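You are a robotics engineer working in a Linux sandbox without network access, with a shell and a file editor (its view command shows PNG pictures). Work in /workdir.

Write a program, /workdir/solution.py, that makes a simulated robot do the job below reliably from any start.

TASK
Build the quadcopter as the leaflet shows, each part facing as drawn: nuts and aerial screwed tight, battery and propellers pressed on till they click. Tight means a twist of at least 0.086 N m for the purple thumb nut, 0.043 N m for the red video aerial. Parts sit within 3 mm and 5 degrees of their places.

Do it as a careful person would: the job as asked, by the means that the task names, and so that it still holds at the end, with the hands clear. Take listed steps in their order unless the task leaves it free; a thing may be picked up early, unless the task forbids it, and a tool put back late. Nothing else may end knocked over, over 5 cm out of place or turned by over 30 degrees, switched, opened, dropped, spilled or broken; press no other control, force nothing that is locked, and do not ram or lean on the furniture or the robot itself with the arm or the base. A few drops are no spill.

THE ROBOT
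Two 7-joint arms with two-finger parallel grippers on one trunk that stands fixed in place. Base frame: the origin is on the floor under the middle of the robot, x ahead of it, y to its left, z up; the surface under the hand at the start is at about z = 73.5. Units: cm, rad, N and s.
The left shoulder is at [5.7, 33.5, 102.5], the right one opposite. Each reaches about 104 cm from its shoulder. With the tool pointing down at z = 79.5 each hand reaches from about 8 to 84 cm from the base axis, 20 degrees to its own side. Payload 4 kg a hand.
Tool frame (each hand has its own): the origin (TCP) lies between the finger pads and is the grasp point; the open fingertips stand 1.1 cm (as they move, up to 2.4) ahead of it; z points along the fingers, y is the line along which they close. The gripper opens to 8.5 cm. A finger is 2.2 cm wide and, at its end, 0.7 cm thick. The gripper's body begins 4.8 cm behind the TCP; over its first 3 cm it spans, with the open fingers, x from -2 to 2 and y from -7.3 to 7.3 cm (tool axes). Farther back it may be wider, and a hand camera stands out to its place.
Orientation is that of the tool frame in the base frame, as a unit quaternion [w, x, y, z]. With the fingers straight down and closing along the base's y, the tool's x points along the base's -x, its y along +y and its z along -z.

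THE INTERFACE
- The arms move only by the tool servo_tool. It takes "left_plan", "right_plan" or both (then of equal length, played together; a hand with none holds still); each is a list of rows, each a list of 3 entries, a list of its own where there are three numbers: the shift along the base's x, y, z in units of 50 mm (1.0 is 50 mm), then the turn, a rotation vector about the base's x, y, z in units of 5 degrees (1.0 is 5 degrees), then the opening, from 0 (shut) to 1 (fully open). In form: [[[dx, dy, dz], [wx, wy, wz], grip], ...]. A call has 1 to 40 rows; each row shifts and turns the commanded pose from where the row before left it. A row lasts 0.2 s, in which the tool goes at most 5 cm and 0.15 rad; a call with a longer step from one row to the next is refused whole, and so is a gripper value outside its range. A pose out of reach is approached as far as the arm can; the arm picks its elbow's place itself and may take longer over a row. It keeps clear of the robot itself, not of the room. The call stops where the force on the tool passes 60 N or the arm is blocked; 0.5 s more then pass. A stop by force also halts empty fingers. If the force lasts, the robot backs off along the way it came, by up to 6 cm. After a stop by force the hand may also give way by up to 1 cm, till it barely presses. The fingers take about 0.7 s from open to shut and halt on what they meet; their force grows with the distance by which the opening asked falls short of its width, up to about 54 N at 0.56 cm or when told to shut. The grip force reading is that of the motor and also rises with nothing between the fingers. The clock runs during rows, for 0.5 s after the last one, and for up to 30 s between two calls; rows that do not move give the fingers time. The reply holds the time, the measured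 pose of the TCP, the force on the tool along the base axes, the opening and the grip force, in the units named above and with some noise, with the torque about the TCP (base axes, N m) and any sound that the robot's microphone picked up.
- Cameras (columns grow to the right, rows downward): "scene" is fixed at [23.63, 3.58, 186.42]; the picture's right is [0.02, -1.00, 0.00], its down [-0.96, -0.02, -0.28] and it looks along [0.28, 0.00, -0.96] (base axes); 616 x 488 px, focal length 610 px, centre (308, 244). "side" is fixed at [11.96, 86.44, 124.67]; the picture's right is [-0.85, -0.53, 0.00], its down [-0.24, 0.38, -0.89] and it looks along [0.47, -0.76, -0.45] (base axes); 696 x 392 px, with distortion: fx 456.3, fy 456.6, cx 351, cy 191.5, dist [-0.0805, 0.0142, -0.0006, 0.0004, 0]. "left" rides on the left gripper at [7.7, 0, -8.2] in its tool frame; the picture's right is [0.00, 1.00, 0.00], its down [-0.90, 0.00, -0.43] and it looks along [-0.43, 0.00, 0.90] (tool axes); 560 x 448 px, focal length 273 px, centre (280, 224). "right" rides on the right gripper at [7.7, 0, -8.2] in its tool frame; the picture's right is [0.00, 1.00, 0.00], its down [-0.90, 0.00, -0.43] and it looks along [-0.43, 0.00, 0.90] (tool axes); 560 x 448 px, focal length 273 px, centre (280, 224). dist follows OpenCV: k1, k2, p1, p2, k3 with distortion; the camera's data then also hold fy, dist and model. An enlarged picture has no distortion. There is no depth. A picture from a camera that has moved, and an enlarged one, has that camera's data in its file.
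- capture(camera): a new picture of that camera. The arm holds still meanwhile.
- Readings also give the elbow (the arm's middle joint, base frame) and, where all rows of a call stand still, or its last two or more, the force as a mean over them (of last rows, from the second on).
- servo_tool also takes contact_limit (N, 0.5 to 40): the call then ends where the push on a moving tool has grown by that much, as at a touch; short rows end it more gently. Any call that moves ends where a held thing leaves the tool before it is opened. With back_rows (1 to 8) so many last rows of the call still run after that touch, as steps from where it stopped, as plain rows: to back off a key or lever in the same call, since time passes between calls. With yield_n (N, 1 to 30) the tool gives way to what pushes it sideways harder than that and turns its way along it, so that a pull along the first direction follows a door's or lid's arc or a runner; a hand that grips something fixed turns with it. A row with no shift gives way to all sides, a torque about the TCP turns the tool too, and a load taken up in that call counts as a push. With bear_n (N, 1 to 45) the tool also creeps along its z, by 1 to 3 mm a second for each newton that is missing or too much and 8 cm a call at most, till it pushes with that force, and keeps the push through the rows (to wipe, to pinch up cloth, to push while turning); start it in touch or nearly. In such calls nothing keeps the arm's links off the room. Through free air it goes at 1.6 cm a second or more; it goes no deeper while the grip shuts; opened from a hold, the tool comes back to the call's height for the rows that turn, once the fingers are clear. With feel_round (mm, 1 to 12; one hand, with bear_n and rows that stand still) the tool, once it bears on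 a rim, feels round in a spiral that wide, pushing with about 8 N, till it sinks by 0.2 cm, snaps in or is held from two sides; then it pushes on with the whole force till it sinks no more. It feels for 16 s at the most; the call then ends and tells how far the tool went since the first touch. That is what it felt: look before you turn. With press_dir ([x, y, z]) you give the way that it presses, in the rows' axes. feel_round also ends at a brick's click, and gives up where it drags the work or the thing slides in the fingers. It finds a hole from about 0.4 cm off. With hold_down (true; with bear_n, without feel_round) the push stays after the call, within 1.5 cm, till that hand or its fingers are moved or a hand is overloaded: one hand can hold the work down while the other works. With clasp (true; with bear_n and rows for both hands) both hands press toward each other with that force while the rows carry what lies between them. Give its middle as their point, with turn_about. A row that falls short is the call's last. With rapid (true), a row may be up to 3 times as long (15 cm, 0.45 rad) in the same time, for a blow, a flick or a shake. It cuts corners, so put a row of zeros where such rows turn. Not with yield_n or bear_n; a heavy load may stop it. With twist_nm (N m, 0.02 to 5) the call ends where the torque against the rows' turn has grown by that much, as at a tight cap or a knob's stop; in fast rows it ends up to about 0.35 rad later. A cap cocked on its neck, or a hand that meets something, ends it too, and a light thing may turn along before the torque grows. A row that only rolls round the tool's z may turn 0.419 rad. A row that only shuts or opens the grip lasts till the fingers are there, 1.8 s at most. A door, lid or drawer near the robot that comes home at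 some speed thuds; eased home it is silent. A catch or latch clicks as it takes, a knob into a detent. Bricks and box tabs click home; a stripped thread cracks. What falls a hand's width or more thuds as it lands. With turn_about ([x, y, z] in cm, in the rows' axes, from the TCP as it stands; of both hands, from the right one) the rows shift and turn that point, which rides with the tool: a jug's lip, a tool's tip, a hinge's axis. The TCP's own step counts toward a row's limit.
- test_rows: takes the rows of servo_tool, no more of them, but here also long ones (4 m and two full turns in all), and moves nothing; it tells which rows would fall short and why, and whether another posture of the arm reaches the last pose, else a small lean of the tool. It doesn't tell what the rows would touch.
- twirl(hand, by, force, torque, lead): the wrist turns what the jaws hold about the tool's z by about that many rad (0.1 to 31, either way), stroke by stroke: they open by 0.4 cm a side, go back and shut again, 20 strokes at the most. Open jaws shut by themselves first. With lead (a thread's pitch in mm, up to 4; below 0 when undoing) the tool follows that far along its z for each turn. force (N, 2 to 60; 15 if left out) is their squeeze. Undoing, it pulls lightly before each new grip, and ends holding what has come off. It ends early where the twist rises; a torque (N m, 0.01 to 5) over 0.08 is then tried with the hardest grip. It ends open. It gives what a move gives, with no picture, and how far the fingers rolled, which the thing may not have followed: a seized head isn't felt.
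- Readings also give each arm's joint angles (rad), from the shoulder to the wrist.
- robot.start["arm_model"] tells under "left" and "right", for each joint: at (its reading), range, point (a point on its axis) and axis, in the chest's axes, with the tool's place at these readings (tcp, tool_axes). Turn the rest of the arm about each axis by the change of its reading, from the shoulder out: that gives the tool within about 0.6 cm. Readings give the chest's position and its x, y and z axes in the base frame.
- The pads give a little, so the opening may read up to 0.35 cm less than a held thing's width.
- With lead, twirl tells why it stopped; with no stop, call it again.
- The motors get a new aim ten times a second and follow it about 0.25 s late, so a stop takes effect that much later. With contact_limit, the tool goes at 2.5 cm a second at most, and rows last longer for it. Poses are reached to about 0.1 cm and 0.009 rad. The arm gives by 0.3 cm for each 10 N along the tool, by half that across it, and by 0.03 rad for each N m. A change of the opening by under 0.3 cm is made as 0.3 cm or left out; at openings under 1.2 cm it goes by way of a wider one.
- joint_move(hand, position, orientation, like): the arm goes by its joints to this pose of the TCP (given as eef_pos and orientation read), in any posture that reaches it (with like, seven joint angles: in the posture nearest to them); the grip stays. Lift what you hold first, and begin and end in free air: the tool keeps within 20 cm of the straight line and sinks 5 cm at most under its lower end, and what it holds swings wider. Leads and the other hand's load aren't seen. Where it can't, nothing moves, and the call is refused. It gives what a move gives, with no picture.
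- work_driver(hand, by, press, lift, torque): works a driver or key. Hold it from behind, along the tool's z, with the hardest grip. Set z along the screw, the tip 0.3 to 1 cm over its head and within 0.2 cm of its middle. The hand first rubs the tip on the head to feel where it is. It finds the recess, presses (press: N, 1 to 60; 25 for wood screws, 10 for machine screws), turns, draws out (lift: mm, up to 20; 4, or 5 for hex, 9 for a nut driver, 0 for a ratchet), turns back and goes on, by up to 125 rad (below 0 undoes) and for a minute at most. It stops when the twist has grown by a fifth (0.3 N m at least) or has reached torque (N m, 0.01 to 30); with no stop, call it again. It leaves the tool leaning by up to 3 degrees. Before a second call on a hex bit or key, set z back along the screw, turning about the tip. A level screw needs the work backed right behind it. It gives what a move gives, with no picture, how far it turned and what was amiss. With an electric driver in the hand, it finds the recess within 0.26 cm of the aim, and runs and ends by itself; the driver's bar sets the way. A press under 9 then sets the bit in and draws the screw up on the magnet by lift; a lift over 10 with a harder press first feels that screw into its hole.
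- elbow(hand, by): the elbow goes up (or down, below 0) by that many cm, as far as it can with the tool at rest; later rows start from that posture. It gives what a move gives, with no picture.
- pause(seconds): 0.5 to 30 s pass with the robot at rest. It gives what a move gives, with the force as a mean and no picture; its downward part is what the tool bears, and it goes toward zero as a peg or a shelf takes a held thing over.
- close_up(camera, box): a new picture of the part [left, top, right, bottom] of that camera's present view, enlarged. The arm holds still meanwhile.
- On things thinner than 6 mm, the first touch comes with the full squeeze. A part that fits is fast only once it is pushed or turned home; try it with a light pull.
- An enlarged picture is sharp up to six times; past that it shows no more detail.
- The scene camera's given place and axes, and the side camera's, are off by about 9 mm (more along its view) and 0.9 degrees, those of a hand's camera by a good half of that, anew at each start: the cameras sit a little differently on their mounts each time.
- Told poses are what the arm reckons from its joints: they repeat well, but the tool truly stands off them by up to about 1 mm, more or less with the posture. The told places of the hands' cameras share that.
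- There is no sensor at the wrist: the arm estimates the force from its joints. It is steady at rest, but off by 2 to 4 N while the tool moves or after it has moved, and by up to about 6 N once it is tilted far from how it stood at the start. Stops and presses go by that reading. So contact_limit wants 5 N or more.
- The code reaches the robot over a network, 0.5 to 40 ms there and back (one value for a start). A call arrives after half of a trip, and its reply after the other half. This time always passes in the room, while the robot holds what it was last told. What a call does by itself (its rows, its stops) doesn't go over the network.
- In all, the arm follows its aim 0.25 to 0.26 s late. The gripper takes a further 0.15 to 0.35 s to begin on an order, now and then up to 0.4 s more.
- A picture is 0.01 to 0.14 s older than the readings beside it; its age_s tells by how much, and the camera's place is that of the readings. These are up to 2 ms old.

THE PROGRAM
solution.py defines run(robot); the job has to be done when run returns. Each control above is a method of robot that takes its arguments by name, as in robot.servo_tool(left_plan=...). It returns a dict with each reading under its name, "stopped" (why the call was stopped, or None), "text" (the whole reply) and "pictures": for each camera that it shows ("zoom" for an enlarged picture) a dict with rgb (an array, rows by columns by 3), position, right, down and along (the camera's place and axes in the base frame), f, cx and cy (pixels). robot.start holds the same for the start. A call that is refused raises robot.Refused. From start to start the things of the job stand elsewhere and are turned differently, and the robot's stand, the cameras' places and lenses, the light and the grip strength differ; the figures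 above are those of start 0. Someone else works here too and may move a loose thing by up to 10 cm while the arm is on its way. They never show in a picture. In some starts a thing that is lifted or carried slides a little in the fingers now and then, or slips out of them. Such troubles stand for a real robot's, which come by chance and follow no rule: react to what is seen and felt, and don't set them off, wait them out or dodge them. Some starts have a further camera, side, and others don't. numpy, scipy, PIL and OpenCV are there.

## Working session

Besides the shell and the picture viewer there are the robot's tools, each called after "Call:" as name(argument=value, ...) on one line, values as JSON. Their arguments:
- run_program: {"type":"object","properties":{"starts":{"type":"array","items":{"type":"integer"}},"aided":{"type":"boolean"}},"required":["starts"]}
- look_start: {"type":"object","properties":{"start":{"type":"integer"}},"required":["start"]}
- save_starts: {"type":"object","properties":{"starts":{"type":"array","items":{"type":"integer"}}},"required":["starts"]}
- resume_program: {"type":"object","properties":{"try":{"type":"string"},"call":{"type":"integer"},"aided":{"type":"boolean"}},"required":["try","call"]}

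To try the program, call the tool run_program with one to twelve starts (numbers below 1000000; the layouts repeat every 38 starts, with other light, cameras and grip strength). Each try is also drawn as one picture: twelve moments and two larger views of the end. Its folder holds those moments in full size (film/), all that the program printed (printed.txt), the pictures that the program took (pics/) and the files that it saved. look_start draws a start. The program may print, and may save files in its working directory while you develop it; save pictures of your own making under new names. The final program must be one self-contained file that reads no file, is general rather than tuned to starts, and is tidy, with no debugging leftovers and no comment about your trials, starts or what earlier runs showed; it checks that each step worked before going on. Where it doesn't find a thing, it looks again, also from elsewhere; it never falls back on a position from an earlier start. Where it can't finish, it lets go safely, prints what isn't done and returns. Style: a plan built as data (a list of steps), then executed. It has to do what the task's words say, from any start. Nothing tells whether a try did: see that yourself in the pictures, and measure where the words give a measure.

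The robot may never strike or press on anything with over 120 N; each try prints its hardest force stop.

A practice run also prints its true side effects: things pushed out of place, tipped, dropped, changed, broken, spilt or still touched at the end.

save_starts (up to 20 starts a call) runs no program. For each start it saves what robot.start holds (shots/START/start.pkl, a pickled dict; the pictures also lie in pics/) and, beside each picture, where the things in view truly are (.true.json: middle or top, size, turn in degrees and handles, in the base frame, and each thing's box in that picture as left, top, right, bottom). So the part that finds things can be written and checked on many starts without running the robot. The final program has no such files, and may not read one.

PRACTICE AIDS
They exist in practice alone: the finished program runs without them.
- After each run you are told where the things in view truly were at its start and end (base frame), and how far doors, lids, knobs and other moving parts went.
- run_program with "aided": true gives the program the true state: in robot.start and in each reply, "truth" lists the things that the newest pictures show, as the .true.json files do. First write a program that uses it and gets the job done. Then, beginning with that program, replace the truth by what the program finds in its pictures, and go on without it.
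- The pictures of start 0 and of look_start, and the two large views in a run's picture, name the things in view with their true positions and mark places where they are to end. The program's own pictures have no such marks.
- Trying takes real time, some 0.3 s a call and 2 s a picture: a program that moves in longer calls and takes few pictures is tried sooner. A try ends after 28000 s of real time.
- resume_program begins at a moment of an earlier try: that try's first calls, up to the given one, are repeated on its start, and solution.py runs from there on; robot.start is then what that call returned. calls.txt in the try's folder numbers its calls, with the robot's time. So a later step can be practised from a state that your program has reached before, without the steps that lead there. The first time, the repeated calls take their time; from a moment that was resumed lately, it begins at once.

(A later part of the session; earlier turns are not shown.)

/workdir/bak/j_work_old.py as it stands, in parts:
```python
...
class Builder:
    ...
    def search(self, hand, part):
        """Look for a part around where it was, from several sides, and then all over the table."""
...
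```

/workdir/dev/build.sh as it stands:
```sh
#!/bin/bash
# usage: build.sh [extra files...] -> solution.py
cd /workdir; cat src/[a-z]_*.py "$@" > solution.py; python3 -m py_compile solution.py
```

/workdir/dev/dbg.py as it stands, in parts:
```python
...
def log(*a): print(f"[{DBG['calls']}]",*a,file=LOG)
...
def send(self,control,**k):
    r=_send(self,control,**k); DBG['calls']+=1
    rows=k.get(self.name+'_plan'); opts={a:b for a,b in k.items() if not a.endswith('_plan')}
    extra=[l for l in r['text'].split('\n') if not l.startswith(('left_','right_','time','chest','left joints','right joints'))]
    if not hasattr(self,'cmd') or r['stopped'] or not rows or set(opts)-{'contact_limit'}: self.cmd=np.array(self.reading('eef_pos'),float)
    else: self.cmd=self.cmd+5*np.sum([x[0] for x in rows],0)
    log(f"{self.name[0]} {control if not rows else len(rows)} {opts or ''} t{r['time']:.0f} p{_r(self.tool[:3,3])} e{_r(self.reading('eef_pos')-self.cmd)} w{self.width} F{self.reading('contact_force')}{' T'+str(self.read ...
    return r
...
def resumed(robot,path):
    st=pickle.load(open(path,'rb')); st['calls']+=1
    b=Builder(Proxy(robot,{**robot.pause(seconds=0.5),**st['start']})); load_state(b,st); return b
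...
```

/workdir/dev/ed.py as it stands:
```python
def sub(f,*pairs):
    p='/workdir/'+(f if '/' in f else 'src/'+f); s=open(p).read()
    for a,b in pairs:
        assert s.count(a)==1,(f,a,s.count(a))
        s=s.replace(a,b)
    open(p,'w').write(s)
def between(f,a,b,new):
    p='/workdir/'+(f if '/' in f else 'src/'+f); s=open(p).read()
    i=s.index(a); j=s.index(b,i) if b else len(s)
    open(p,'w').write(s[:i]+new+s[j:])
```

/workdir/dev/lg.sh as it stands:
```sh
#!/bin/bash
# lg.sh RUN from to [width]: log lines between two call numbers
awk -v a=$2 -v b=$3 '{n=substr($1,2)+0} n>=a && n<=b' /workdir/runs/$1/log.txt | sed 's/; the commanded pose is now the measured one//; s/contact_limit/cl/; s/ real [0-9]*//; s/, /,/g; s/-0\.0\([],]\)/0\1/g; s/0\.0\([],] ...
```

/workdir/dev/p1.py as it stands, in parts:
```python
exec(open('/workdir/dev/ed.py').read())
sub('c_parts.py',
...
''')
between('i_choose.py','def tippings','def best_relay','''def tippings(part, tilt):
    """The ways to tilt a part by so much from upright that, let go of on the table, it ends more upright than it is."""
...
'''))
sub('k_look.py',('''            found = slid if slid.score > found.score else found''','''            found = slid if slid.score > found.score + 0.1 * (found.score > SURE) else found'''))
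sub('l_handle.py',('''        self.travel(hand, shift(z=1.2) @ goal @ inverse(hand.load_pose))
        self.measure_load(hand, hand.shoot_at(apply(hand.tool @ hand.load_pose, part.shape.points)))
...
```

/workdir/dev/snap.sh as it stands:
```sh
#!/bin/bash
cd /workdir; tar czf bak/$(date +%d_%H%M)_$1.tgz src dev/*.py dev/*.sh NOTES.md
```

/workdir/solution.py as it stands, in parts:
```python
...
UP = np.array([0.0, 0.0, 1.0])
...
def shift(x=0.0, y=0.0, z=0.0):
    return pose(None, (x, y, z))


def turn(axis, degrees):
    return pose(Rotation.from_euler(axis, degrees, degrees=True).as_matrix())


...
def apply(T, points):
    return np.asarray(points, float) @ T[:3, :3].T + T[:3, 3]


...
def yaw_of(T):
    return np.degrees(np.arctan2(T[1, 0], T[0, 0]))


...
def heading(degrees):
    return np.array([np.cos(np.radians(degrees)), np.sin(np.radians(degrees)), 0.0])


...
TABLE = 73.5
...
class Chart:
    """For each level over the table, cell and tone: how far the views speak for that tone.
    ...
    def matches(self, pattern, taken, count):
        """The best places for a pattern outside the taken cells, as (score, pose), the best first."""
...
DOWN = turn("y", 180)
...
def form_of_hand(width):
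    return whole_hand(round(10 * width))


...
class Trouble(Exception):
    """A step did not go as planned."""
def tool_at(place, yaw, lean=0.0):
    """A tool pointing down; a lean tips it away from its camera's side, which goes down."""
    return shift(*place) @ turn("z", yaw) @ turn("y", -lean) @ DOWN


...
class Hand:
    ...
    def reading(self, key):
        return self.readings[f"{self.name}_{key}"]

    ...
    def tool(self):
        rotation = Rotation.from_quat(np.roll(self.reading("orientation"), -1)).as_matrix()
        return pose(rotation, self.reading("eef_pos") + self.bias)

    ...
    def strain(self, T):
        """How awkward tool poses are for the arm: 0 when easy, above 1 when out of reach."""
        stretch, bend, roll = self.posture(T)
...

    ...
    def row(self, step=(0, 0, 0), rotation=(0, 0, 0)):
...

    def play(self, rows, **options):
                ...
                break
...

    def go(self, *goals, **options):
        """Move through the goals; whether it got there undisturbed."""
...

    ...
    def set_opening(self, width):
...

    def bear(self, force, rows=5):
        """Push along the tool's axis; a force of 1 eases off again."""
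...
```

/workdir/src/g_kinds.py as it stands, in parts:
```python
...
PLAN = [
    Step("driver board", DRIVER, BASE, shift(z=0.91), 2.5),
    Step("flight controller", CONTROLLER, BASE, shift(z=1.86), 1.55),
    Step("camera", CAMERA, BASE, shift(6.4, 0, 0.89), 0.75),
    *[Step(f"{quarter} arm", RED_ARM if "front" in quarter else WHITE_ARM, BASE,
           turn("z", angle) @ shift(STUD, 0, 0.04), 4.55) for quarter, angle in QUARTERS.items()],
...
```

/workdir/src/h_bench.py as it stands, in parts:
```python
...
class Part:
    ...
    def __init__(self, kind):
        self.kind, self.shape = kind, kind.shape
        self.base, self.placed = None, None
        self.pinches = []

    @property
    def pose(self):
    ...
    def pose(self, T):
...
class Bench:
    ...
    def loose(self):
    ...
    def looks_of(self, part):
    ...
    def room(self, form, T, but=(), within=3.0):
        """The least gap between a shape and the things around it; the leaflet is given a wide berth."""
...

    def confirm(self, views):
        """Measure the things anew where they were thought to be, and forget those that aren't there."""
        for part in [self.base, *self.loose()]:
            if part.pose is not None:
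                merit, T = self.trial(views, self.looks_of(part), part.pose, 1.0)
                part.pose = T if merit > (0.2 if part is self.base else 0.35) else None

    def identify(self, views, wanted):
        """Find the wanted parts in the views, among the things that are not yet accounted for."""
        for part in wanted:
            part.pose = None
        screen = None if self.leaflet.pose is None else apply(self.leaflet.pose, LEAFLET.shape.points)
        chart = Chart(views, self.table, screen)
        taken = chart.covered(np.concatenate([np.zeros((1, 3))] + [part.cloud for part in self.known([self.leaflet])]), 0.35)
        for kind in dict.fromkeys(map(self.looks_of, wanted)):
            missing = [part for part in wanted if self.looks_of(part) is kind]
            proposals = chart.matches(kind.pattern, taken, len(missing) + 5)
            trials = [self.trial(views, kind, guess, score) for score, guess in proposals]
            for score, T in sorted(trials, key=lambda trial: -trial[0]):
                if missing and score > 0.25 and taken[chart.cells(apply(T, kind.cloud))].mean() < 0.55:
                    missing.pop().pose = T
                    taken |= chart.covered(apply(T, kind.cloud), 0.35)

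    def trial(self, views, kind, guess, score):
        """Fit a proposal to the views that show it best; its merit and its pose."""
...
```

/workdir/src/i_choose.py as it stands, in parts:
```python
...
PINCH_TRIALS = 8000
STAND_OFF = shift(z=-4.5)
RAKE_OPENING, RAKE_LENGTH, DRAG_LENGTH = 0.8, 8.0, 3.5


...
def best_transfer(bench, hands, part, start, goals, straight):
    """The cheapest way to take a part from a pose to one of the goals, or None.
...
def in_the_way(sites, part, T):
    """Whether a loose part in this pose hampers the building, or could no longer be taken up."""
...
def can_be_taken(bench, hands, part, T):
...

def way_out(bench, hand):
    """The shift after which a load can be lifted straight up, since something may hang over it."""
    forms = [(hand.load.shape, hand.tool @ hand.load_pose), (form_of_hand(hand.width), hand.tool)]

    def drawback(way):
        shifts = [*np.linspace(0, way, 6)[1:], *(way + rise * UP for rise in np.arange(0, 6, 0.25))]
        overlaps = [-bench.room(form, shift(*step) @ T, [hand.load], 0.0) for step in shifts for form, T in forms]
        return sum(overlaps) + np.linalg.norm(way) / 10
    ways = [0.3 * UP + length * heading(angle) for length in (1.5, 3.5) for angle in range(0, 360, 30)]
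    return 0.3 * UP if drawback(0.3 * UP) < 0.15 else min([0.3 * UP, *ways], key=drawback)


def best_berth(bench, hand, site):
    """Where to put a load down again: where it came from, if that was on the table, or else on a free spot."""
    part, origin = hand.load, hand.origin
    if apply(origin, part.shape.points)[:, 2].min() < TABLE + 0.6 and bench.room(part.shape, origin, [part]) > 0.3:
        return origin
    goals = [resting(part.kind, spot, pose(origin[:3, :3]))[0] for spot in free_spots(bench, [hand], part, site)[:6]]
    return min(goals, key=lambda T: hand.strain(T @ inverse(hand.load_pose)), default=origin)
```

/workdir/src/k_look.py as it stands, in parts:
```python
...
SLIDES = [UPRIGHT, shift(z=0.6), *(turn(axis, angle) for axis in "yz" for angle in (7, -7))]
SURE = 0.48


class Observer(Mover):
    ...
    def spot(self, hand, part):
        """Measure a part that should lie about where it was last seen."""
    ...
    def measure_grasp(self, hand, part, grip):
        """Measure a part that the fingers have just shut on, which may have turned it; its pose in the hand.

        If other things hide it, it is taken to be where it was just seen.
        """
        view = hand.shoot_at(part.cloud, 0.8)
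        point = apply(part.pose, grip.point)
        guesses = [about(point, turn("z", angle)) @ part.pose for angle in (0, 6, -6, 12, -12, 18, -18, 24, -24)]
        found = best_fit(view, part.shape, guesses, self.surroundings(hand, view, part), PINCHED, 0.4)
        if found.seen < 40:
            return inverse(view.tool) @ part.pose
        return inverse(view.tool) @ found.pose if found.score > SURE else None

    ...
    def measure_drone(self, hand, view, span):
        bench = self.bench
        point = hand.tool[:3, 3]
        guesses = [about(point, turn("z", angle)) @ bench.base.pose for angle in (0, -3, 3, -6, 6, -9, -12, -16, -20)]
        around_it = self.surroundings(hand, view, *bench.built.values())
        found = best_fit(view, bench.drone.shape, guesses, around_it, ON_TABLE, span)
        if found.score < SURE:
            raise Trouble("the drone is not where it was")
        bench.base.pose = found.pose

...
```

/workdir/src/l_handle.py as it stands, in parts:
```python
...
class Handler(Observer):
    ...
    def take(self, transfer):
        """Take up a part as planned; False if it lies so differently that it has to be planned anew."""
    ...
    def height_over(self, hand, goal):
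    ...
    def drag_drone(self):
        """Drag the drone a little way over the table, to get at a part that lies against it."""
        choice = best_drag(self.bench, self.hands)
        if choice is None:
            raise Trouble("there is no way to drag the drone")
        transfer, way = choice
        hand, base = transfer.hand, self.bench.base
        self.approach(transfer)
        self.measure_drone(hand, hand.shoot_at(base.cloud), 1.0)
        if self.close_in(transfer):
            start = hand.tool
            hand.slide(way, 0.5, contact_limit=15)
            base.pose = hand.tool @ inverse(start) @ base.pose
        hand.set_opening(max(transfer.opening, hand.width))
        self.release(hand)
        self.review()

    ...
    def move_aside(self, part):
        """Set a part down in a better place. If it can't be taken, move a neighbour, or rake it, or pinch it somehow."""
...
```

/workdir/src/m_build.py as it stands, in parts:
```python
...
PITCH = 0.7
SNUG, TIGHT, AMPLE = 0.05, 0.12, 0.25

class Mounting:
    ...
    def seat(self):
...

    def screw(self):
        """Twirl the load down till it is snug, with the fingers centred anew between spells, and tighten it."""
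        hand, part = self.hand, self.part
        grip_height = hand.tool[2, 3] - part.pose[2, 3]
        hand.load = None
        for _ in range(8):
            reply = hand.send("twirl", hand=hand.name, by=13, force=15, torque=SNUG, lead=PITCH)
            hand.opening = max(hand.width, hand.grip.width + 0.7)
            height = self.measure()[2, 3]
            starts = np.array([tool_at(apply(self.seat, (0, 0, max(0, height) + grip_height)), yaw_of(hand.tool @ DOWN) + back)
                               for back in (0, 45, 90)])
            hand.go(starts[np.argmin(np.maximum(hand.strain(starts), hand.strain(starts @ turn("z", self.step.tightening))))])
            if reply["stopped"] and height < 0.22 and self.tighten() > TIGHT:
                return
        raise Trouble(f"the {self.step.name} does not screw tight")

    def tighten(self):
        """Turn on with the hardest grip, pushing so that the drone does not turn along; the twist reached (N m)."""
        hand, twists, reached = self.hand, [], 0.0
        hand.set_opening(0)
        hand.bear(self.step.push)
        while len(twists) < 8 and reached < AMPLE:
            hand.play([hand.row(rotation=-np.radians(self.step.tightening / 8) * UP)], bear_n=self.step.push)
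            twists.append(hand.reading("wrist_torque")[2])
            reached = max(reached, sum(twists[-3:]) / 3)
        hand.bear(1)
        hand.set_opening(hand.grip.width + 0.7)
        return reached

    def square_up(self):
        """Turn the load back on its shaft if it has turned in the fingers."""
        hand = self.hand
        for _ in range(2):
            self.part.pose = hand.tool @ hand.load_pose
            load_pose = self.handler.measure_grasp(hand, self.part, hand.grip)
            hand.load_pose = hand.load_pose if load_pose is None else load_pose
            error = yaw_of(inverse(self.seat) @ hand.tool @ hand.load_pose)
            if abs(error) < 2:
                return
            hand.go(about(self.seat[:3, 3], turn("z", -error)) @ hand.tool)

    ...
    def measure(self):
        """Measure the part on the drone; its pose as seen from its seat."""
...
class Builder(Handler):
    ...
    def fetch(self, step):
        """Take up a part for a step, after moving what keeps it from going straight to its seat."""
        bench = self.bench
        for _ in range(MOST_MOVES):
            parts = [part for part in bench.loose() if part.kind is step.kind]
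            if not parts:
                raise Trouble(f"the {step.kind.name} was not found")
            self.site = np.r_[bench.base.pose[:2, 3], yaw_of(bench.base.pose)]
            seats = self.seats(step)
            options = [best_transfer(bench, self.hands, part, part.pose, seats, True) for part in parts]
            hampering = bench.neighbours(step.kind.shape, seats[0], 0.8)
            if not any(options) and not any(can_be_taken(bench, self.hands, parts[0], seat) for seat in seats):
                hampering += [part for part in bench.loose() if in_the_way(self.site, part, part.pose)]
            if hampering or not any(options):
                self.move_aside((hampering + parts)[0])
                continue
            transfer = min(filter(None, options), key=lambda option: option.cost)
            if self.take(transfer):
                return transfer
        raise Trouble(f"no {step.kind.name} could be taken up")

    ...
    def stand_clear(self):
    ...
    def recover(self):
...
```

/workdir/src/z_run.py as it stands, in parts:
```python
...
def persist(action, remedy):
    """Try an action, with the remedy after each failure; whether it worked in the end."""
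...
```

```bash
cd /workdir; cat > dev/t14.py <<'E'
import glob,re,sys,numpy as np
rows=[]
for d in sorted(sum([glob.glob(f'/workdir/runs/{r}_*') for r in sys.argv[1:]],[])):
    cur=None; k=0
    for l in open(d+'/log.txt'):
        m=re.search(r'> mount (.*?) real',l)
        if m: step=m.group(1).split()[-1]; k=0; tot=0
        m=re.search(r'fingers rolled: (\S+)',l)
        if m: tot+=float(m.group(1))
        m=re.search(r'< seated .*\[(.*?)\] tilt',l)
        if m: h=float(m.group(1).split(',')[2])
        if '> tighten' in l: cur=[]; k+=1
        elif '< tighten' in l: rows.append((step,d[-3:],k,h,tot,cur,float(l.split()[-1]))); cur=None
        elif cur is not None and 'bear_n' in l:
            cur.append((float(re.search(r' T(\S+)',l).group(1)),float(re.search(r' w(\S+)',l).group(1)),l.split()[1]))
for kind in ('nut','aerial'):
    R=[r for r in rows if r[0]==kind and r[2]==1]
    print(kind,len(R),'height',np.percentile([r[3] for r in R],[0,5,50,95,100]),'rolled',np.percentile([r[4] for r in R],[0,5,50,95,100]).round(1))
    for hand in 'lr':
        Q=[r for r in R if r[5][0][2]==hand]
        print(' hand',hand,len(Q),'b0 %.2f+-%.2f'%(np.mean([r[5][0][0] for r in Q]),np.std([r[5][0][0] for r in Q])),'b1 %.2f+-%.2f'%(np.mean([r[5][-1][0] for r in Q]),np.std([r[5][-1][0] for r in Q])))
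    for j in range(1,9):
        v=np.array([(r[5][j][0],r[5][j][0]-r[5][0][0],abs(r[5][j][1]-r[5][0][1])) for r in R if len(r[5])>j+1])
        print('  step',j,len(v),v.mean(0).round(2),v.std(0).round(2))
for r in rows:
    if r[6]<0.17 or r[2]>1: print(r[0][:3],r[1],r[2],r[3],round(r[4],1),r[5][0][2],[c[0] for c in r[5]],'w',min(c[1] for c in r[5]),max(c[1] for c in r[5]),r[6])
E
python3 dev/t14.py 035 044
```

```text
nut 94 height [-0.09   -0.0635 -0.02    0.01    0.03  ] rolled [ 0.  36.9 37.2 37.7 37.8]
 hand l 74 b0 0.01+-0.13 b1 0.11+-0.13
 hand r 20 b0 0.01+-0.12 b1 0.08+-0.12
  step 1 94 [0.03 0.02 0.02] [0.14 0.13 0.02]
  step 2 94 [0.11 0.1  0.06] [0.14 0.14 0.04]
  step 3 92 [0.14 0.13 0.06] [0.13 0.13 0.04]
  step 4 87 [0.16 0.16 0.07] [0.12 0.12 0.04]
  step 5 76 [0.18 0.19 0.07] [0.13 0.12 0.04]
  step 6 65 [0.21 0.23 0.07] [0.14 0.14 0.03]
  step 7 54 [0.22 0.26 0.08] [0.14 0.14 0.03]
  step 8 39 [0.2  0.27 0.07] [0.11 0.13 0.03]
aerial 22 height [-0.07 -0.04 -0.01  0.02  0.04] rolled [17.9 18.1 18.5 18.7 22.1]
 hand l 14 b0 0.04+-0.12 b1 0.16+-0.14
 hand r 8 b0 0.00+-0.10 b1 0.18+-0.14
  step 1 22 [0.09 0.06 0.  ] [0.11 0.09 0.  ]
  step 2 22 [0.08 0.06 0.  ] [0.12 0.1  0.  ]
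  step 3 22 [0.08 0.05 0.  ] [0.1  0.1  0.01]
  step 4 22 [0.1  0.07 0.  ] [0.11 0.11 0.01]
  step 5 22 [0.12 0.09 0.01] [0.13 0.14 0.02]
  step 6 22 [0.24 0.21 0.01] [0.15 0.12 0.01]
  step 7 18 [0.23 0.21 0.01] [0.12 0.12 0.01]
  step 8 13 [0.18 0.2  0.01] [0.1  0.11 0.01]
nut t39 1 -0.03 37.5 l [-0.11, -0.08, -0.09, 0.03, 0.13, 0.12, 0.15, 0.15, 0.16, -0.01] w 1.47 1.52 0.153
nut t39 1 -0.01 37.4 l [-0.12, -0.1, -0.18, -0.34, -0.05, -0.02, 0.02, 0.16, 0.22, 0.01] w 1.47 1.61 0.133
nut t39 1 -0.03 37.0 l [0.02, 0.17, 0.09, 0.16, -0.11, -0.05, -0.17, 0.12, 0.14, -0.26] w 1.47 1.61 0.14
aer t39 1 -0.04 18.3 l [0.0, -0.13, -0.15, 0.01, -0.09, -0.09, 0.08, 0.07, 0.04, -0.05] w 1.79 1.79 0.063
aer t39 2 -0.04 18.3 l [-0.05, -0.01, 0.3, 0.22, 0.18, 0.06, 0.21, 0.29, 0.25, 0.1] w 1.73 1.79 0.25
aer t42 1 -0.01 18.3 l [-0.11, 0.05, 0.15, 0.07, -0.04, -0.11, 0.11, 0.23, 0.05, 0.01] w 1.73 1.76 0.13
nut t46 1 -0.04 37.2 l [0.0, -0.22, -0.09, 0.13, 0.08, 0.19, 0.03, 0.02, 0.29, 0.17] w 1.48 1.57 0.133
nut t58 1 0.01 37.0 l [-0.2, -0.29, -0.27, 0.0, -0.15, -0.1, 0.02, -0.03, 0.11, -0.01] w 1.48 1.56 0.033
nut t58 2 0.01 37.1 l [-0.03, 0.2, 0.08, 0.11, 0.15, 0.14, 0.02, -0.01, -0.09, -0.08] w 1.48 1.61 0.133
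nut t58 1 -0.02 37.2 l [-0.07, -0.28, -0.1, -0.03, -0.06, -0.06, 0.06, -0.1, 0.0, -0.13] w 1.48 1.61 0.0
nut t58 2 -0.05 37.2 l [-0.32, 0.18, 0.11, 0.15, 0.31, 0.21, 0.1, -0.09, -0.19, -0.21] w 1.48 1.61 0.223
aer t62 1 -0.03 18.6 l [-0.05, 0.05, 0.0, -0.05, 0.0, 0.11, 0.06, 0.04, 0.19, 0.09] w 1.76 1.76 0.097
aer t62 2 -0.06 18.6 l [-0.06, 0.14, 0.23, 0.2, 0.19, 0.12, 0.19, 0.05, 0.06, -0.01] w 1.73 1.76 0.207
aer t65 1 0.01 18.3 l [-0.07, -0.12, -0.12, 0.0, -0.03, -0.02, 0.01, 0.14, 0.12, 0.09] w 1.76 1.76 0.09
aer t65 2 0.01 18.3 l [-0.16, -0.04, 0.07, 0.13, 0.25, 0.13, 0.15, 0.02, 0.08, -0.02] w 1.72 1.76 0.177
aer 117 1 -0.02 18.4 l [0.05, 0.02, -0.01, -0.05, 0.01, 0.06, 0.15, 0.2, 0.08, 0.06] w 1.76 1.8 0.143
nut 121 1 -0.01 37.0 l [-0.33, -0.25, -0.2, -0.14, -0.01, -0.23, -0.15, 0.1, 0.07, -0.12] w 1.48 1.57 0.007
nut 121 2 -0.01 37.0 l [-0.14, 0.1, 0.16, 0.18, 0.03, 0.01, 0.07, -0.06, -0.24, -0.3] w 1.48 1.59 0.147
nut 121 1 0.01 37.7 l [-0.18, -0.11, -0.08, 0.1, -0.06, 0.13, 0.15, 0.02, 0.06, -0.28] w 1.48 1.57 0.1
nut 121 1 -0.02 0.0 l [-0.23, 0.07, 0.11, 0.06, -0.03, -0.09, -0.38, -0.05, 0.07, -0.19] w 1.48 1.59 0.08
nut 121 1 -0.02 37.4 l [-0.06, -0.09, 0.19, 0.09, 0.06, -0.04, 0.17, -0.05, 0.19, -0.03] w 1.48 1.57 0.113
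nut 121 2 -0.03 37.4 l [-0.15, 0.16, 0.15, -0.01, 0.07, -0.17, -0.12, 0.33, 0.06, -0.14] w 1.48 1.59 0.103
nut 121 3 -0.04 37.4 l [-0.19, 0.25, 0.14, -0.03, 0.1, 0.09, -0.11, -0.02, 0.07, -0.23] w 1.48 1.59 0.13
nut 121 1 -0.03 37.6 l [-0.24, -0.29, -0.1, -0.09, 0.05, -0.05, 0.13, 0.2, 0.15, -0.11] w 1.48 1.57 0.16
aer 121 1 -0.0 18.5 l [-0.16, -0.06, -0.2, -0.1, -0.04, -0.02, 0.19, 0.16, 0.14, -0.06] w 1.8 1.8 0.163
nut 126 1 -0.01 37.1 r [-0.16, -0.02, 0.03, 0.18, 0.12, -0.03, 0.05, 0.16, 0.15, -0.06] w 1.47 1.56 0.12
nut 126 2 0.01 37.1 r [-0.09, 0.22, 0.32, 0.21, -0.05] w 1.47 1.56 0.25
nut 130 1 -0.09 37.0 r [-0.12, -0.17, -0.13, -0.04, -0.06, 0.12, 0.04, 0.2, 0.23, -0.05] w 1.48 1.6 0.157
nut 130 1 -0.0 37.4 l [-0.04, 0.1, -0.07, -0.04, 0.02, 0.03, 0.18, 0.13, 0.0, -0.05] w 1.52 1.6 0.113
nut 130 2 -0.01 37.4 l [-0.18, -0.28, 0.1, 0.31, 0.12, 0.01, 0.0, -0.09, -0.08, -0.06] w 1.48 1.6 0.177
aer 130 1 -0.03 18.6 r [-0.11, -0.08, 0.02, -0.02, 0.15, -0.04, -0.02, 0.06, 0.21, 0.14] w 1.76 1.76 0.083
aer 130 2 -0.03 18.6 r [-0.02, 0.02, 0.11, 0.25, 0.11, 0.1, -0.03, 0.0, 0.15, 0.04] w 1.72 1.76 0.157
```

```bash
cd /workdir; python3 - <<'E'
exec(open('/workdir/dev/ed.py').read())
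# screwing
between('m_build.py','    def screw(self):','    def square_up(self):','''    def screw(self):
        """Twirl the load down till it is snug, and tighten it. Twirling a snug part would spin the whole drone."""
        hand = self.hand
        grip_height = hand.tool[2, 3] - self.part.pose[2, 3]
        snug = self.handler.height_over(hand, self.seat) < 0.08
        hand.load = None
        for _ in range(7):
            snug = snug or hand.send("twirl", hand=hand.name, by=13, force=15, torque=SNUG, lead=PITCH)["stopped"]
            if self.recentre(grip_height) < 0.13 and snug:
                for _ in range(3):
                    if self.tighten() > TIGHT:
                        return
                    self.recentre(grip_height)
            snug = False
        raise Trouble(f"the {self.step.name} does not screw tight")

    def recentre(self, grip_height):
        """Bring the open fingers squarely round the part, with room to turn; its height over the seat."""
        hand = self.hand
        hand.set_opening(max(hand.width, hand.grip.width + 0.7))
        height = self.measure()[2, 3]
        place = apply(self.seat, (0, 0, max(0, height) + grip_height))
        starts = np.array([tool_at(place, yaw_of(hand.tool @ DOWN) + back) for back in (0, 45, 90)])
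        hand.go(starts[np.argmin(np.maximum(hand.strain(starts), hand.strain(starts @ turn("z", self.step.tightening))))])
        return height

    def tighten(self):
        """Turn on with the hardest grip, pushing so that the drone does not turn along; how far the twist rose (N m)."""
        hand, step = self.hand, self.step

        def twist_after(degrees):
            hand.play([hand.row(rotation=-np.radians(degrees) * UP)], bear_n=step.push)
            return hand.reading("wrist_torque")[2]

        hand.set_opening(0)
        hand.bear(step.push)
        at_rest = np.mean([twist_after(0) for _ in range(4)])
        twists, reached = [], 0.0
        while len(twists) < 8 and reached < AMPLE:
            twists.append(twist_after(step.tightening / 8) - at_rest)
            reached = max(reached, sum(twists[-3:]) / 3)
        hand.bear(1)
        hand.set_opening(hand.grip.width + 0.7)
        return reached

''')
sub('m_build.py',('SNUG, TIGHT, AMPLE = 0.05, 0.12, 0.25','SNUG, TIGHT, AMPLE = 0.05, 0.13, 0.3'),
('''            if not any(options) and not any(can_be_taken(bench, self.hands, parts[0], seat) for seat in seats):
                hampering += [part for part in bench.loose() if in_the_way(self.site, part, part.pose)]
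            if hampering or not any(options):
                self.move_aside((hampering + parts)[0])
                continue
            transfer = min(filter(None, options), key=lambda option: option.cost)
            if self.take(transfer):
                return transfer
''','''            reachable = any(options) or any(best_transfer(bench, self.hands, parts[0], seat, [seat], True) for seat in seats)
            if not reachable:
                hampering += [part for part in bench.loose() if in_the_way(self.site, part, part.pose)]
            if not reachable and not hampering:
                self.drag_drone()
            elif hampering or not any(options):
                self.move_aside((hampering + parts)[0])
            elif self.take(transfer := min(filter(None, options), key=lambda option: option.cost)):
                return transfer
'''))
sub('l_handle.py',('"""Drag the drone a little way over the table, to get at a part that lies against it."""',
 '"""Drag the drone a little way over the table, clear of other parts and better within reach."""'))
sub('k_look.py',('for angle in (0, -3, 3, -6, 6, -9, -12, -16, -20)]','for angle in TURNS]'),
('for angle in (0, 6, -6, 12, -12, 18, -18, 24, -24)]','for angle in 2 * TURNS[:9]]'),
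('SURE = 0.48\n','TURNS = np.array([0, 3, -3, 6, -6, 9, -9, 12, -12, 16, -16, -20, -25])\nSURE = 0.48\n'))
between('h_bench.py','    def confirm(self, views):','    def identify(self','''    def confirm(self, views):
        """Measure the things anew where they were thought to be, and forget those that aren't there.

        The drone is also sought afresh, since much of it still seems to fit when it has turned a little.
        """
        chart = Chart(views, self.table)
        for part in [self.base, *self.loose()]:
            if part.pose is not None:
                kind = self.looks_of(part)
                proposals = chart.matches(kind.pattern, np.zeros(chart.size, bool), 3) if part is self.base else []
                trials = [self.trial(views, kind, guess, 1.0) for _, guess in [(1.0, part.pose), *proposals]]
                merit, T = max(trials, key=lambda trial: trial[0])
                part.pose = T if merit > (0.2 if part is self.base else 0.35) else None

''')
between('i_choose.py','def way_out(bench, hand):','def best_berth','''def way_out(bench, hand):
    """The shift after which a load can be lifted straight up, since something may hang over it."""
    forms = [(hand.load.shape, hand.tool @ hand.load_pose), (form_of_hand(hand.width), hand.tool)]
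    margins = [max(0.15, bench.room(form, T, [hand.load], 0.5)) for form, T in forms]

    def drawback(way):
        shifts = [*np.linspace(0, way, 8)[1:], *(way + rise * UP for rise in LIFT)]
        shortfalls = [margin - bench.room(form, shift(*step) @ T, [hand.load], margin)
                      for step in shifts for (form, T), margin in zip(forms, margins)]
        return sum(shortfalls) + np.linalg.norm(way) / 10
    ways = [0.3 * UP + length * heading(angle) for length in (1.5, 3.5, 5.5) for angle in range(0, 360, 30)]
    return 0.3 * UP if drawback(0.3 * UP) < 0.3 else min([0.3 * UP, *ways], key=drawback)


''')
sub('i_choose.py',('RAKE_OPENING,RAKE' if False else 'STAND_OFF = shift(z=-4.5)\n','STAND_OFF = shift(z=-4.5)\nLIFT = np.arange(0, 6, 0.25)\n'),
('''    if apply(origin, part.shape.points)[:, 2].min() < TABLE + 0.6 and bench.room(part.shape, origin, [part]) > 0.3:
        return origin
''','''    on_table = apply(origin, part.shape.points)[:, 2].min() < TABLE + 0.6
    if on_table and all(bench.room(part.shape, shift(z=rise) @ origin, [part], 0.5) > 0.3 for rise in LIFT):
        return origin
'''),
('"""Where to put a load down again: where it came from, if that was on the table, or else on a free spot."""',
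 '"""Where to put a load down again: where it came from, if that is an open place on the table, or on a free spot."""'))
E
cat dev/ed.py; sed -n 1,12p dev/lib.py; cat dev/quick.py; cat dev/x2.py; bash dev/build.sh dev/dbg.py; grep -n "def screw" -A3 solution.py | head; grep -c "def square_up" solution.py; grep -h "< settle" -B6 runs/044_*/log.txt | grep -c . ; ls runs/044_start128/state_* | tr '\n' ' '
```

```text
def sub(f,*pairs):
    p='/workdir/'+(f if '/' in f else 'src/'+f); s=open(p).read()
    for a,b in pairs:
        assert s.count(a)==1,(f,a,s.count(a))
        s=s.replace(a,b)
    open(p,'w').write(s)
def between(f,a,b,new):
    p='/workdir/'+(f if '/' in f else 'src/'+f); s=open(p).read()
    i=s.index(a); j=s.index(b,i) if b else len(s)
    open(p,'w').write(s[:i]+new+s[j:])
import os
import sys,glob,pickle,json,time
sys.path.insert(0,'/workdir/dev')
for f in sorted(glob.glob('/workdir/src/[a-z]_*.py')): exec(compile(open(f).read(),f,'exec'))
from montage import montage
def draw(view,shape,T,others=(),col=(255,0,255),im=None,zoom=1,span=0.1):
    if im is None: im=cv2.resize((255*(view.rgb/255.)**0.8).astype(np.uint8),None,fx=zoom,fy=zoom,interpolation=cv2.INTER_CUBIC)
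    o=Outline(view,shape,T,others,count=3000)
    if len(o):
        g,t=Matches(view,o,T,span).misfit(T,0.4*span)
        for u,tt in zip((view.project(apply(T,o.points))+0.5)*zoom-0.5,t):
            cv2.circle(im,(int(u[0]*16),int(u[1]*16)),12,(0,255,255) if tt>0.2 else col,-1,cv2.LINE_AA,4)
def _screw(self):
    hand=self.hand; hand.load=None
    hand.send("twirl",hand=hand.name,by=2,force=15,torque=SNUG,lead=PITCH); hand.opening=max(hand.width,hand.grip.width+0.7)
    self.seat_on_host=self.seat_on_host@shift(z=self.step.stop-0.03)
Mounting.screw=_screw
QUIET=False
def run(robot):
    s=int(os.getcwd().split('start')[-1]); n={91:221,93:760,95:806,98:318,79:1180,86:291}[s]
    b=resumed(robot,f'/workdir/runs/037_start{s}/state_{n}.pkl')
    step=next(s for s in PLAN if s.name not in b.bench.built)
    if s==86: next(p for p in b.bench.parts if p.kind is CAMERA).pose=None
    print(step.name,persist(partial(b.mount,step),b.recover))
    b.stand_clear()
2208:    def screw(self):
2209-        """Twirl the load down till it is snug, and tighten it. Twirling a snug part would spin the whole drone."""
2210-        hand = self.hand
2211-        grip_height = hand.tool[2, 3] - self.part.pose[2, 3]
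1
1607
runs/044_start128/state_100.pkl runs/044_start128/state_1092.pkl runs/044_start128/state_121.pkl runs/044_start128/state_1286.pkl runs/044_start128/state_139.pkl runs/044_start128/state_1479.pkl runs/044_start128/state_157.pkl runs/044_start128/state_1674.pkl runs/044_start128/state_175.pkl runs/044_start128/state_1867.pkl runs/044_start128/state_2061.pkl runs/044_start128/state_219.pkl runs/044_start128/state_235.pkl runs/044_start128/state_291.pkl runs/044_start128/state_311.pkl runs/044_start128/state_345.pkl runs/044_start128/state_379.pkl runs/044_start128/state_416.pkl runs/044_start128/state_458.pkl runs/044_start128/state_496.pkl runs/044_start128/state_540.pkl runs/044_start128/state_55.pkl runs/044_start128/state_559.pkl runs/044_start128/state_584.pkl runs/044_start128/state_604.pkl runs/044_start128/state_650.pkl runs/044_start128/state_707.pkl runs/044_start128/state_81.pkl runs/044_start128/state_897.pkl 
```

```bash
cd /workdir; grep -h "twirl" runs/035_*/log.txt runs/044_*/log.txt | grep -o "stopped.*" | sort | uniq -c; python3 - <<'E'
exec(open('/workdir/dev/ed.py').read())
between('m_build.py','    def screw(self):','    def recentre(self','''    def screw(self):
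        """Twirl the load down till it is snug, and tighten it. Twirling a snug part would spin the whole drone."""
        hand, part = self.hand, self.part
        grip_height = hand.tool[2, 3] - part.pose[2, 3]
        hand.load = None
        for _ in range(7):
            if not part.snug:
                reply = hand.send("twirl", hand=hand.name, by=13, force=15, torque=SNUG, lead=PITCH)
                part.snug = "twist" in str(reply["stopped"])
            if self.recentre(grip_height) < 0.13 and part.snug:
                for _ in range(3):
                    if self.tighten() > TIGHT:
                        return
                    self.recentre(grip_height)
            part.snug = False
        raise Trouble(f"the {self.step.name} does not screw tight")

''')
sub('h_bench.py',("        self.pinches = []\n","        self.pinches, self.snug = [], False\n"))
E
cat > dev/x2.py <<'E'
def run(robot):
    s=int(os.getcwd().split('start')[-1]); n=X2[s]
    b=resumed(robot,f'/workdir/runs/044_start{s}/state_{n}.pkl')
    for step in [s for s in PLAN if s.name not in b.bench.built][:X2N]:
        print(step.name,persist(partial(b.mount,step),b.recover))
    b.stand_clear()
QUIET=False
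E
echo "X2={128:604,125:291}; X2N=2" > dev/x3.py
bash dev/build.sh dev/dbg.py dev/x2.py dev/x3.py; bash dev/snap.sh ctx8b; sed -n '600,606p' runs/044_start128/calls.txt | cut -c1-120;  sed -n '289,293p' runs/044_start125/calls.txt | cut -c1-120
```

```text
    131 stopped: the twist at the wrist rose to the torque asked for
600 1763.3 s servo_tool
601 1765.4 s servo_tool
602 1766.5 s servo_tool
603 1767.4 s servo_tool
604 1767.4 s close_up
605 1772.1 s servo_tool
606 1772.1 s close_up
289 606.9 s servo_tool
290 607.9 s servo_tool
291 607.9 s close_up
292 612.3 s servo_tool
293 617.7 s servo_tool
```

Call:
resume_program(try="044_start128", call=604)

```text
start 128: the program ran to its end; ended at 1842 s after 46 calls; force stops 0; side effects: none; picture: runs/045_start128/film.png
truly, at the start (base frame, cm): drone bottom plate middle [55.9, -1.7, 76.2], turned -84.0 degrees; blue motor driver board middle [39.7, 19.8, 74.1], turned -87.0 degrees; purple flight controller middle [33.4, -2.2, 74.1], turned -103.0 degrees; small drone camera middle [47.0, 13.5, 74.8], turned -166.0 degrees; drone top plate middle [44.4, 48.6, 74.1], turned 120.0 degrees; red motor arm middle [59.6, 25.8, 76.0], turned -87.0 degrees; red motor arm middle [67.0, 13.4, 76.0], turned -77.0 degrees; white motor arm middle [49.5, 21.0, 76.0], turned 29.0 degrees; white motor arm middle [56.6, 10.0, 76.0], turned 155.0 degrees; purple thumb nut middle [61.7, 42.8, 74.4], turned -95.0 degrees; purple thumb nut middle [68.4, 51.3, 74.4], turned 62.0 degrees; purple thumb nut middle [68.7, 42.2, 74.4], turned -34.0 degrees; purple thumb nut middle [71.3, 26.3, 74.4], turned -155.0 degrees; red video aerial middle [64.8, 51.9, 74.3], turned -12.0 degrees; grey flight battery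 middle [56.2, -12.7, 75.0], turned 70.0 degrees; yellow propeller middle [37.1, -14.7, 74.6], turned 138.0 degrees
truly, at the end (base frame, cm): drone bottom plate middle [52.6, 0.3, 76.2], turned -78.0 degrees; blue motor driver board middle [53.5, 0.5, 75.0], turned -78.0 degrees; purple flight controller middle [52.7, 0.3, 76.0], turned -78.0 degrees; small drone camera middle [45.9, -1.2, 75.7], turned -77.0 degrees; drone top plate middle [52.6, 0.3, 78.0], turned -78.0 degrees; red motor arm middle [47.8, -7.3, 76.0], turned -123.0 degrees; red motor arm middle [45.0, 5.2, 76.0], turned 149.0 degrees; white motor arm middle [57.5, 8.0, 76.0], turned 59.0 degrees; white motor arm middle [60.3, -4.5, 76.0], turned -32.0 degrees; purple thumb nut middle [50.1, -3.7, 78.6], turned -126.0 degrees; purple thumb nut middle [55.3, 4.4, 78.6], turned 56.0 degrees; purple thumb nut middle [48.7, 2.9, 78.6], turned -48.0 degrees; purple thumb nut middle [56.7, -2.3, 78.6], turned 168.0 degrees; red video aerial middle [59.0, 1.7, 81.5], turned -141.0 degrees; grey flight battery middle [52.7, 0.3, 79.3], turned -78.0 degrees; yellow propeller middle [61.9, -7.1, 78.8], turned -153.0 degrees
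rear left propeller True
rear right propeller True
```

Call:
resume_program(try="044_start125", call=291)

```text
start 125: the program ran to its end; ended at 672 s after 38 calls; force stops 0; side effects: none; picture: runs/046_start125/film.png
truly, at the start (base frame, cm): drone bottom plate middle [48.6, -0.6, 76.2], turned -89.0 degrees; blue motor driver board middle [50.9, 12.0, 74.1], turned 31.0 degrees; purple flight controller middle [31.6, 0.6, 74.1], turned 25.0 degrees; small drone camera middle [29.8, -5.0, 74.8], turned 88.0 degrees; drone top plate middle [37.6, 40.8, 74.1], turned -69.0 degrees; red motor arm middle [35.7, 10.4, 76.0], turned -95.0 degrees; red motor arm middle [45.0, 24.9, 76.0], turned 88.0 degrees; white motor arm middle [63.3, 13.1, 76.0], turned 150.0 degrees; white motor arm middle [53.2, 28.9, 76.0], turned 83.0 degrees; purple thumb nut middle [38.7, 27.6, 74.4], turned -121.0 degrees; purple thumb nut middle [50.1, 41.6, 74.4], turned 15.0 degrees; purple thumb nut middle [65.0, 20.2, 74.4], turned 129.0 degrees; purple thumb nut middle [55.5, 49.2, 74.4], turned 179.0 degrees; red video aerial middle [45.1, 33.5, 74.3], turned 139.0 degrees; grey flight battery middle [68.8, -14.3, 75.0], turned 172.0 degrees; yellow propeller middle [35.5, -19.0, 74.6], turned -144.0 degrees
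truly, at the end (base frame, cm): drone bottom plate middle [47.7, -1.8, 76.2], turned -104.0 degrees; blue motor driver board middle [48.7, -2.1, 75.0], turned -104.0 degrees; purple flight controller middle [47.9, -1.9, 76.0], turned -104.0 degrees; small drone camera middle [41.0, -0.2, 75.7], turned -104.0 degrees; drone top plate middle [37.6, 40.8, 74.1], turned -69.0 degrees; red motor arm middle [40.1, -6.5, 76.0], turned -149.0 degrees; red motor arm middle [43.2, 5.9, 76.0], turned 120.0 degrees; white motor arm middle [63.3, 13.1, 76.0], turned 150.0 degrees; white motor arm middle [52.5, -9.7, 76.0], turned -59.0 degrees; purple thumb nut middle [38.7, 27.6, 74.4], turned -121.0 degrees; purple thumb nut middle [50.1, 41.6, 74.4], turned 15.0 degrees; purple thumb nut middle [65.0, 20.2, 74.4], turned 129.0 degrees; purple thumb nut middle [55.5, 49.2, 74.4], turned 179.0 degrees; red video aerial middle [45.1, 33.5, 74.3], turned 139.0 degrees; grey flight battery middle [68.8, -14.3, 75.0], turned 172.0 degrees; yellow propeller middle [35.5, -19.0, 74.6], turned -144.0 degrees
front right arm True
rear left arm True
```

```bash
cd /workdir; bash dev/lg.sh 045_start128 604 616 150 | grep -v "fit#" | cut -c1-120; cat > dev/x2.py <<'E'
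def run(robot):
    s=int(os.getcwd().split('start')[-1]); n=X2[s]
    b=resumed(robot,f'/workdir/runs/044_start{s}/state_{n}.pkl')
    if s==125: b.recover()
    for step in [s for s in PLAN if s.name not in b.bench.built][:X2N]:
        print(step.name,persist(partial(b.mount,step),b.recover))
    b.stand_clear()
QUIET=False
E
echo "X2={128:707,125:341}; X2N=2" > dev/x3.py
bash dev/build.sh dev/dbg.py dev/x2.py dev/x3.py
```

```text
[605] > mount rear left propeller
[605] > take yellow propeller[39.7,-15.4,74.6] right lean0/0 open2.9 cost0.10
[606] r 17  t1773 p[38.16,-15.89,81.25] e[0,0,0] w3.93 F[0.1,-0.8,-0.3]
[608] r 2  t1775 p[38.17,-15.72,79.2] e[-0.06,0.05,0] w2.9 F[0.4,-0.9,0.9]
[609] r 3 {'cl': 8} t1776 p[38.32,-15.76,76.72] e[0.04,0.06,0.02] w2.9 F[0.2,-0.9,0.5]
[610] r 1  t1777 p[38.33,-15.74,76.75] e[0.05,0.08,0.05] w1.39 F[0.5,-0.6,1.2]
[612] r 2  t1783 p[37.01,-15.13,78.2] e[0.02,-0.05,0.01] w1.39 F[-0.7,-1.1,-1.2]
[612] < take 1.0
[613] r 20  t1788 p[63.29,-6.22,82.74] e[-0.01,0.03,0] w1.39 F[-0.3,-3.0,-0.3]
[613] > line_up
[615] r 1  t1789 p[63.07,-6.72,82.01] e[0.02,-0.02,-0.06] w1.39 F[-0.8,-2.2,-0.8]
[616] > settle 
[616] > lower right 
```

Call:
resume_program(try="044_start128", call=707)

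```text
start 128: the program ran to its end; ended at 2140 s after 101 calls; force stops 0; side effects: none; picture: runs/047_start128/film.png
truly, at the start (base frame, cm): drone bottom plate middle [55.9, -1.7, 76.2], turned -84.0 degrees; blue motor driver board middle [39.7, 19.8, 74.1], turned -87.0 degrees; purple flight controller middle [33.4, -2.2, 74.1], turned -103.0 degrees; small drone camera middle [47.0, 13.5, 74.8], turned -166.0 degrees; drone top plate middle [44.4, 48.6, 74.1], turned 120.0 degrees; red motor arm middle [59.6, 25.8, 76.0], turned -87.0 degrees; red motor arm middle [67.0, 13.4, 76.0], turned -77.0 degrees; white motor arm middle [49.5, 21.0, 76.0], turned 29.0 degrees; white motor arm middle [56.6, 10.0, 76.0], turned 155.0 degrees; purple thumb nut middle [61.7, 42.8, 74.4], turned -95.0 degrees; purple thumb nut middle [68.4, 51.3, 74.4], turned 62.0 degrees; purple thumb nut middle [68.7, 42.2, 74.4], turned -34.0 degrees; purple thumb nut middle [71.3, 26.3, 74.4], turned -155.0 degrees; red video aerial middle [64.8, 51.9, 74.3], turned -12.0 degrees; grey flight battery middle [56.2, -12.7, 75.0], turned 70.0 degrees; yellow propeller middle [37.1, -14.7, 74.6], turned 138.0 degrees
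truly, at the end (base frame, cm): drone bottom plate middle [59.8, 11.3, 76.2], turned -53.0 degrees; blue motor driver board middle [60.6, 12.0, 75.0], turned -53.0 degrees; purple flight controller middle [59.9, 11.5, 76.0], turned -53.0 degrees; small drone camera middle [54.4, 7.2, 75.7], turned -53.0 degrees; drone top plate middle [59.8, 11.3, 78.0], turned -53.0 degrees; red motor arm middle [58.7, 2.5, 76.0], turned -97.0 degrees; red motor arm middle [50.9, 12.5, 76.0], turned 174.0 degrees; white motor arm middle [60.9, 20.4, 76.0], turned 84.0 degrees; white motor arm middle [68.8, 10.3, 76.0], turned -7.0 degrees; purple thumb nut middle [59.2, 6.7, 78.6], turned -100.0 degrees; purple thumb nut middle [60.5, 16.2, 78.6], turned 81.0 degrees; purple thumb nut middle [55.1, 12.1, 78.6], turned -23.0 degrees; purple thumb nut middle [64.6, 10.8, 78.6], turned -167.0 degrees; red video aerial middle [65.0, 15.3, 81.5], turned -116.0 degrees; grey flight battery middle [59.9, 11.4, 79.3], turned -53.0 degrees; yellow propeller middle [71.6, 11.3, 78.8], turned 113.0 degrees
rear left propeller True
rear right propeller True
```

Call:
resume_program(try="044_start125", call=341)

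```text
start 125: the program ran to its end; ended at 821 s after 59 calls; force stops 0; side effects: none; picture: runs/048_start125/film.png
truly, at the start (base frame, cm): drone bottom plate middle [48.6, -0.6, 76.2], turned -89.0 degrees; blue motor driver board middle [50.9, 12.0, 74.1], turned 31.0 degrees; purple flight controller middle [31.6, 0.6, 74.1], turned 25.0 degrees; small drone camera middle [29.8, -5.0, 74.8], turned 88.0 degrees; drone top plate middle [37.6, 40.8, 74.1], turned -69.0 degrees; red motor arm middle [35.7, 10.4, 76.0], turned -95.0 degrees; red motor arm middle [45.0, 24.9, 76.0], turned 88.0 degrees; white motor arm middle [63.3, 13.1, 76.0], turned 150.0 degrees; white motor arm middle [53.2, 28.9, 76.0], turned 83.0 degrees; purple thumb nut middle [38.7, 27.6, 74.4], turned -121.0 degrees; purple thumb nut middle [50.1, 41.6, 74.4], turned 15.0 degrees; purple thumb nut middle [65.0, 20.2, 74.4], turned 129.0 degrees; purple thumb nut middle [55.5, 49.2, 74.4], turned 179.0 degrees; red video aerial middle [45.1, 33.5, 74.3], turned 139.0 degrees; grey flight battery middle [68.8, -14.3, 75.0], turned 172.0 degrees; yellow propeller middle [35.5, -19.0, 74.6], turned -144.0 degrees
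truly, at the end (base frame, cm): drone bottom plate middle [47.6, -1.9, 76.2], turned -103.0 degrees; blue motor driver board middle [48.5, -2.2, 75.0], turned -103.0 degrees; purple flight controller middle [47.7, -2.0, 76.0], turned -103.0 degrees; small drone camera middle [40.9, -0.4, 75.7], turned -103.0 degrees; drone top plate middle [37.6, 40.8, 74.1], turned -69.0 degrees; red motor arm middle [40.0, -6.6, 76.0], turned -149.0 degrees; red motor arm middle [43.0, 5.8, 76.0], turned 121.0 degrees; white motor arm middle [63.3, 13.1, 76.0], turned 150.0 degrees; white motor arm middle [52.4, -9.6, 76.0], turned -59.0 degrees; purple thumb nut middle [38.7, 27.6, 74.4], turned -121.0 degrees; purple thumb nut middle [50.1, 41.6, 74.4], turned 15.0 degrees; purple thumb nut middle [65.0, 20.2, 74.4], turned 129.0 degrees; purple thumb nut middle [55.5, 49.2, 74.4], turned 179.0 degrees; red video aerial middle [45.1, 33.5, 74.3], turned 139.0 degrees; grey flight battery middle [68.8, -14.3, 75.0], turned 172.0 degrees; yellow propeller middle [35.5, -19.0, 74.6], turned -144.0 degrees
front right arm True
rear left arm True
```

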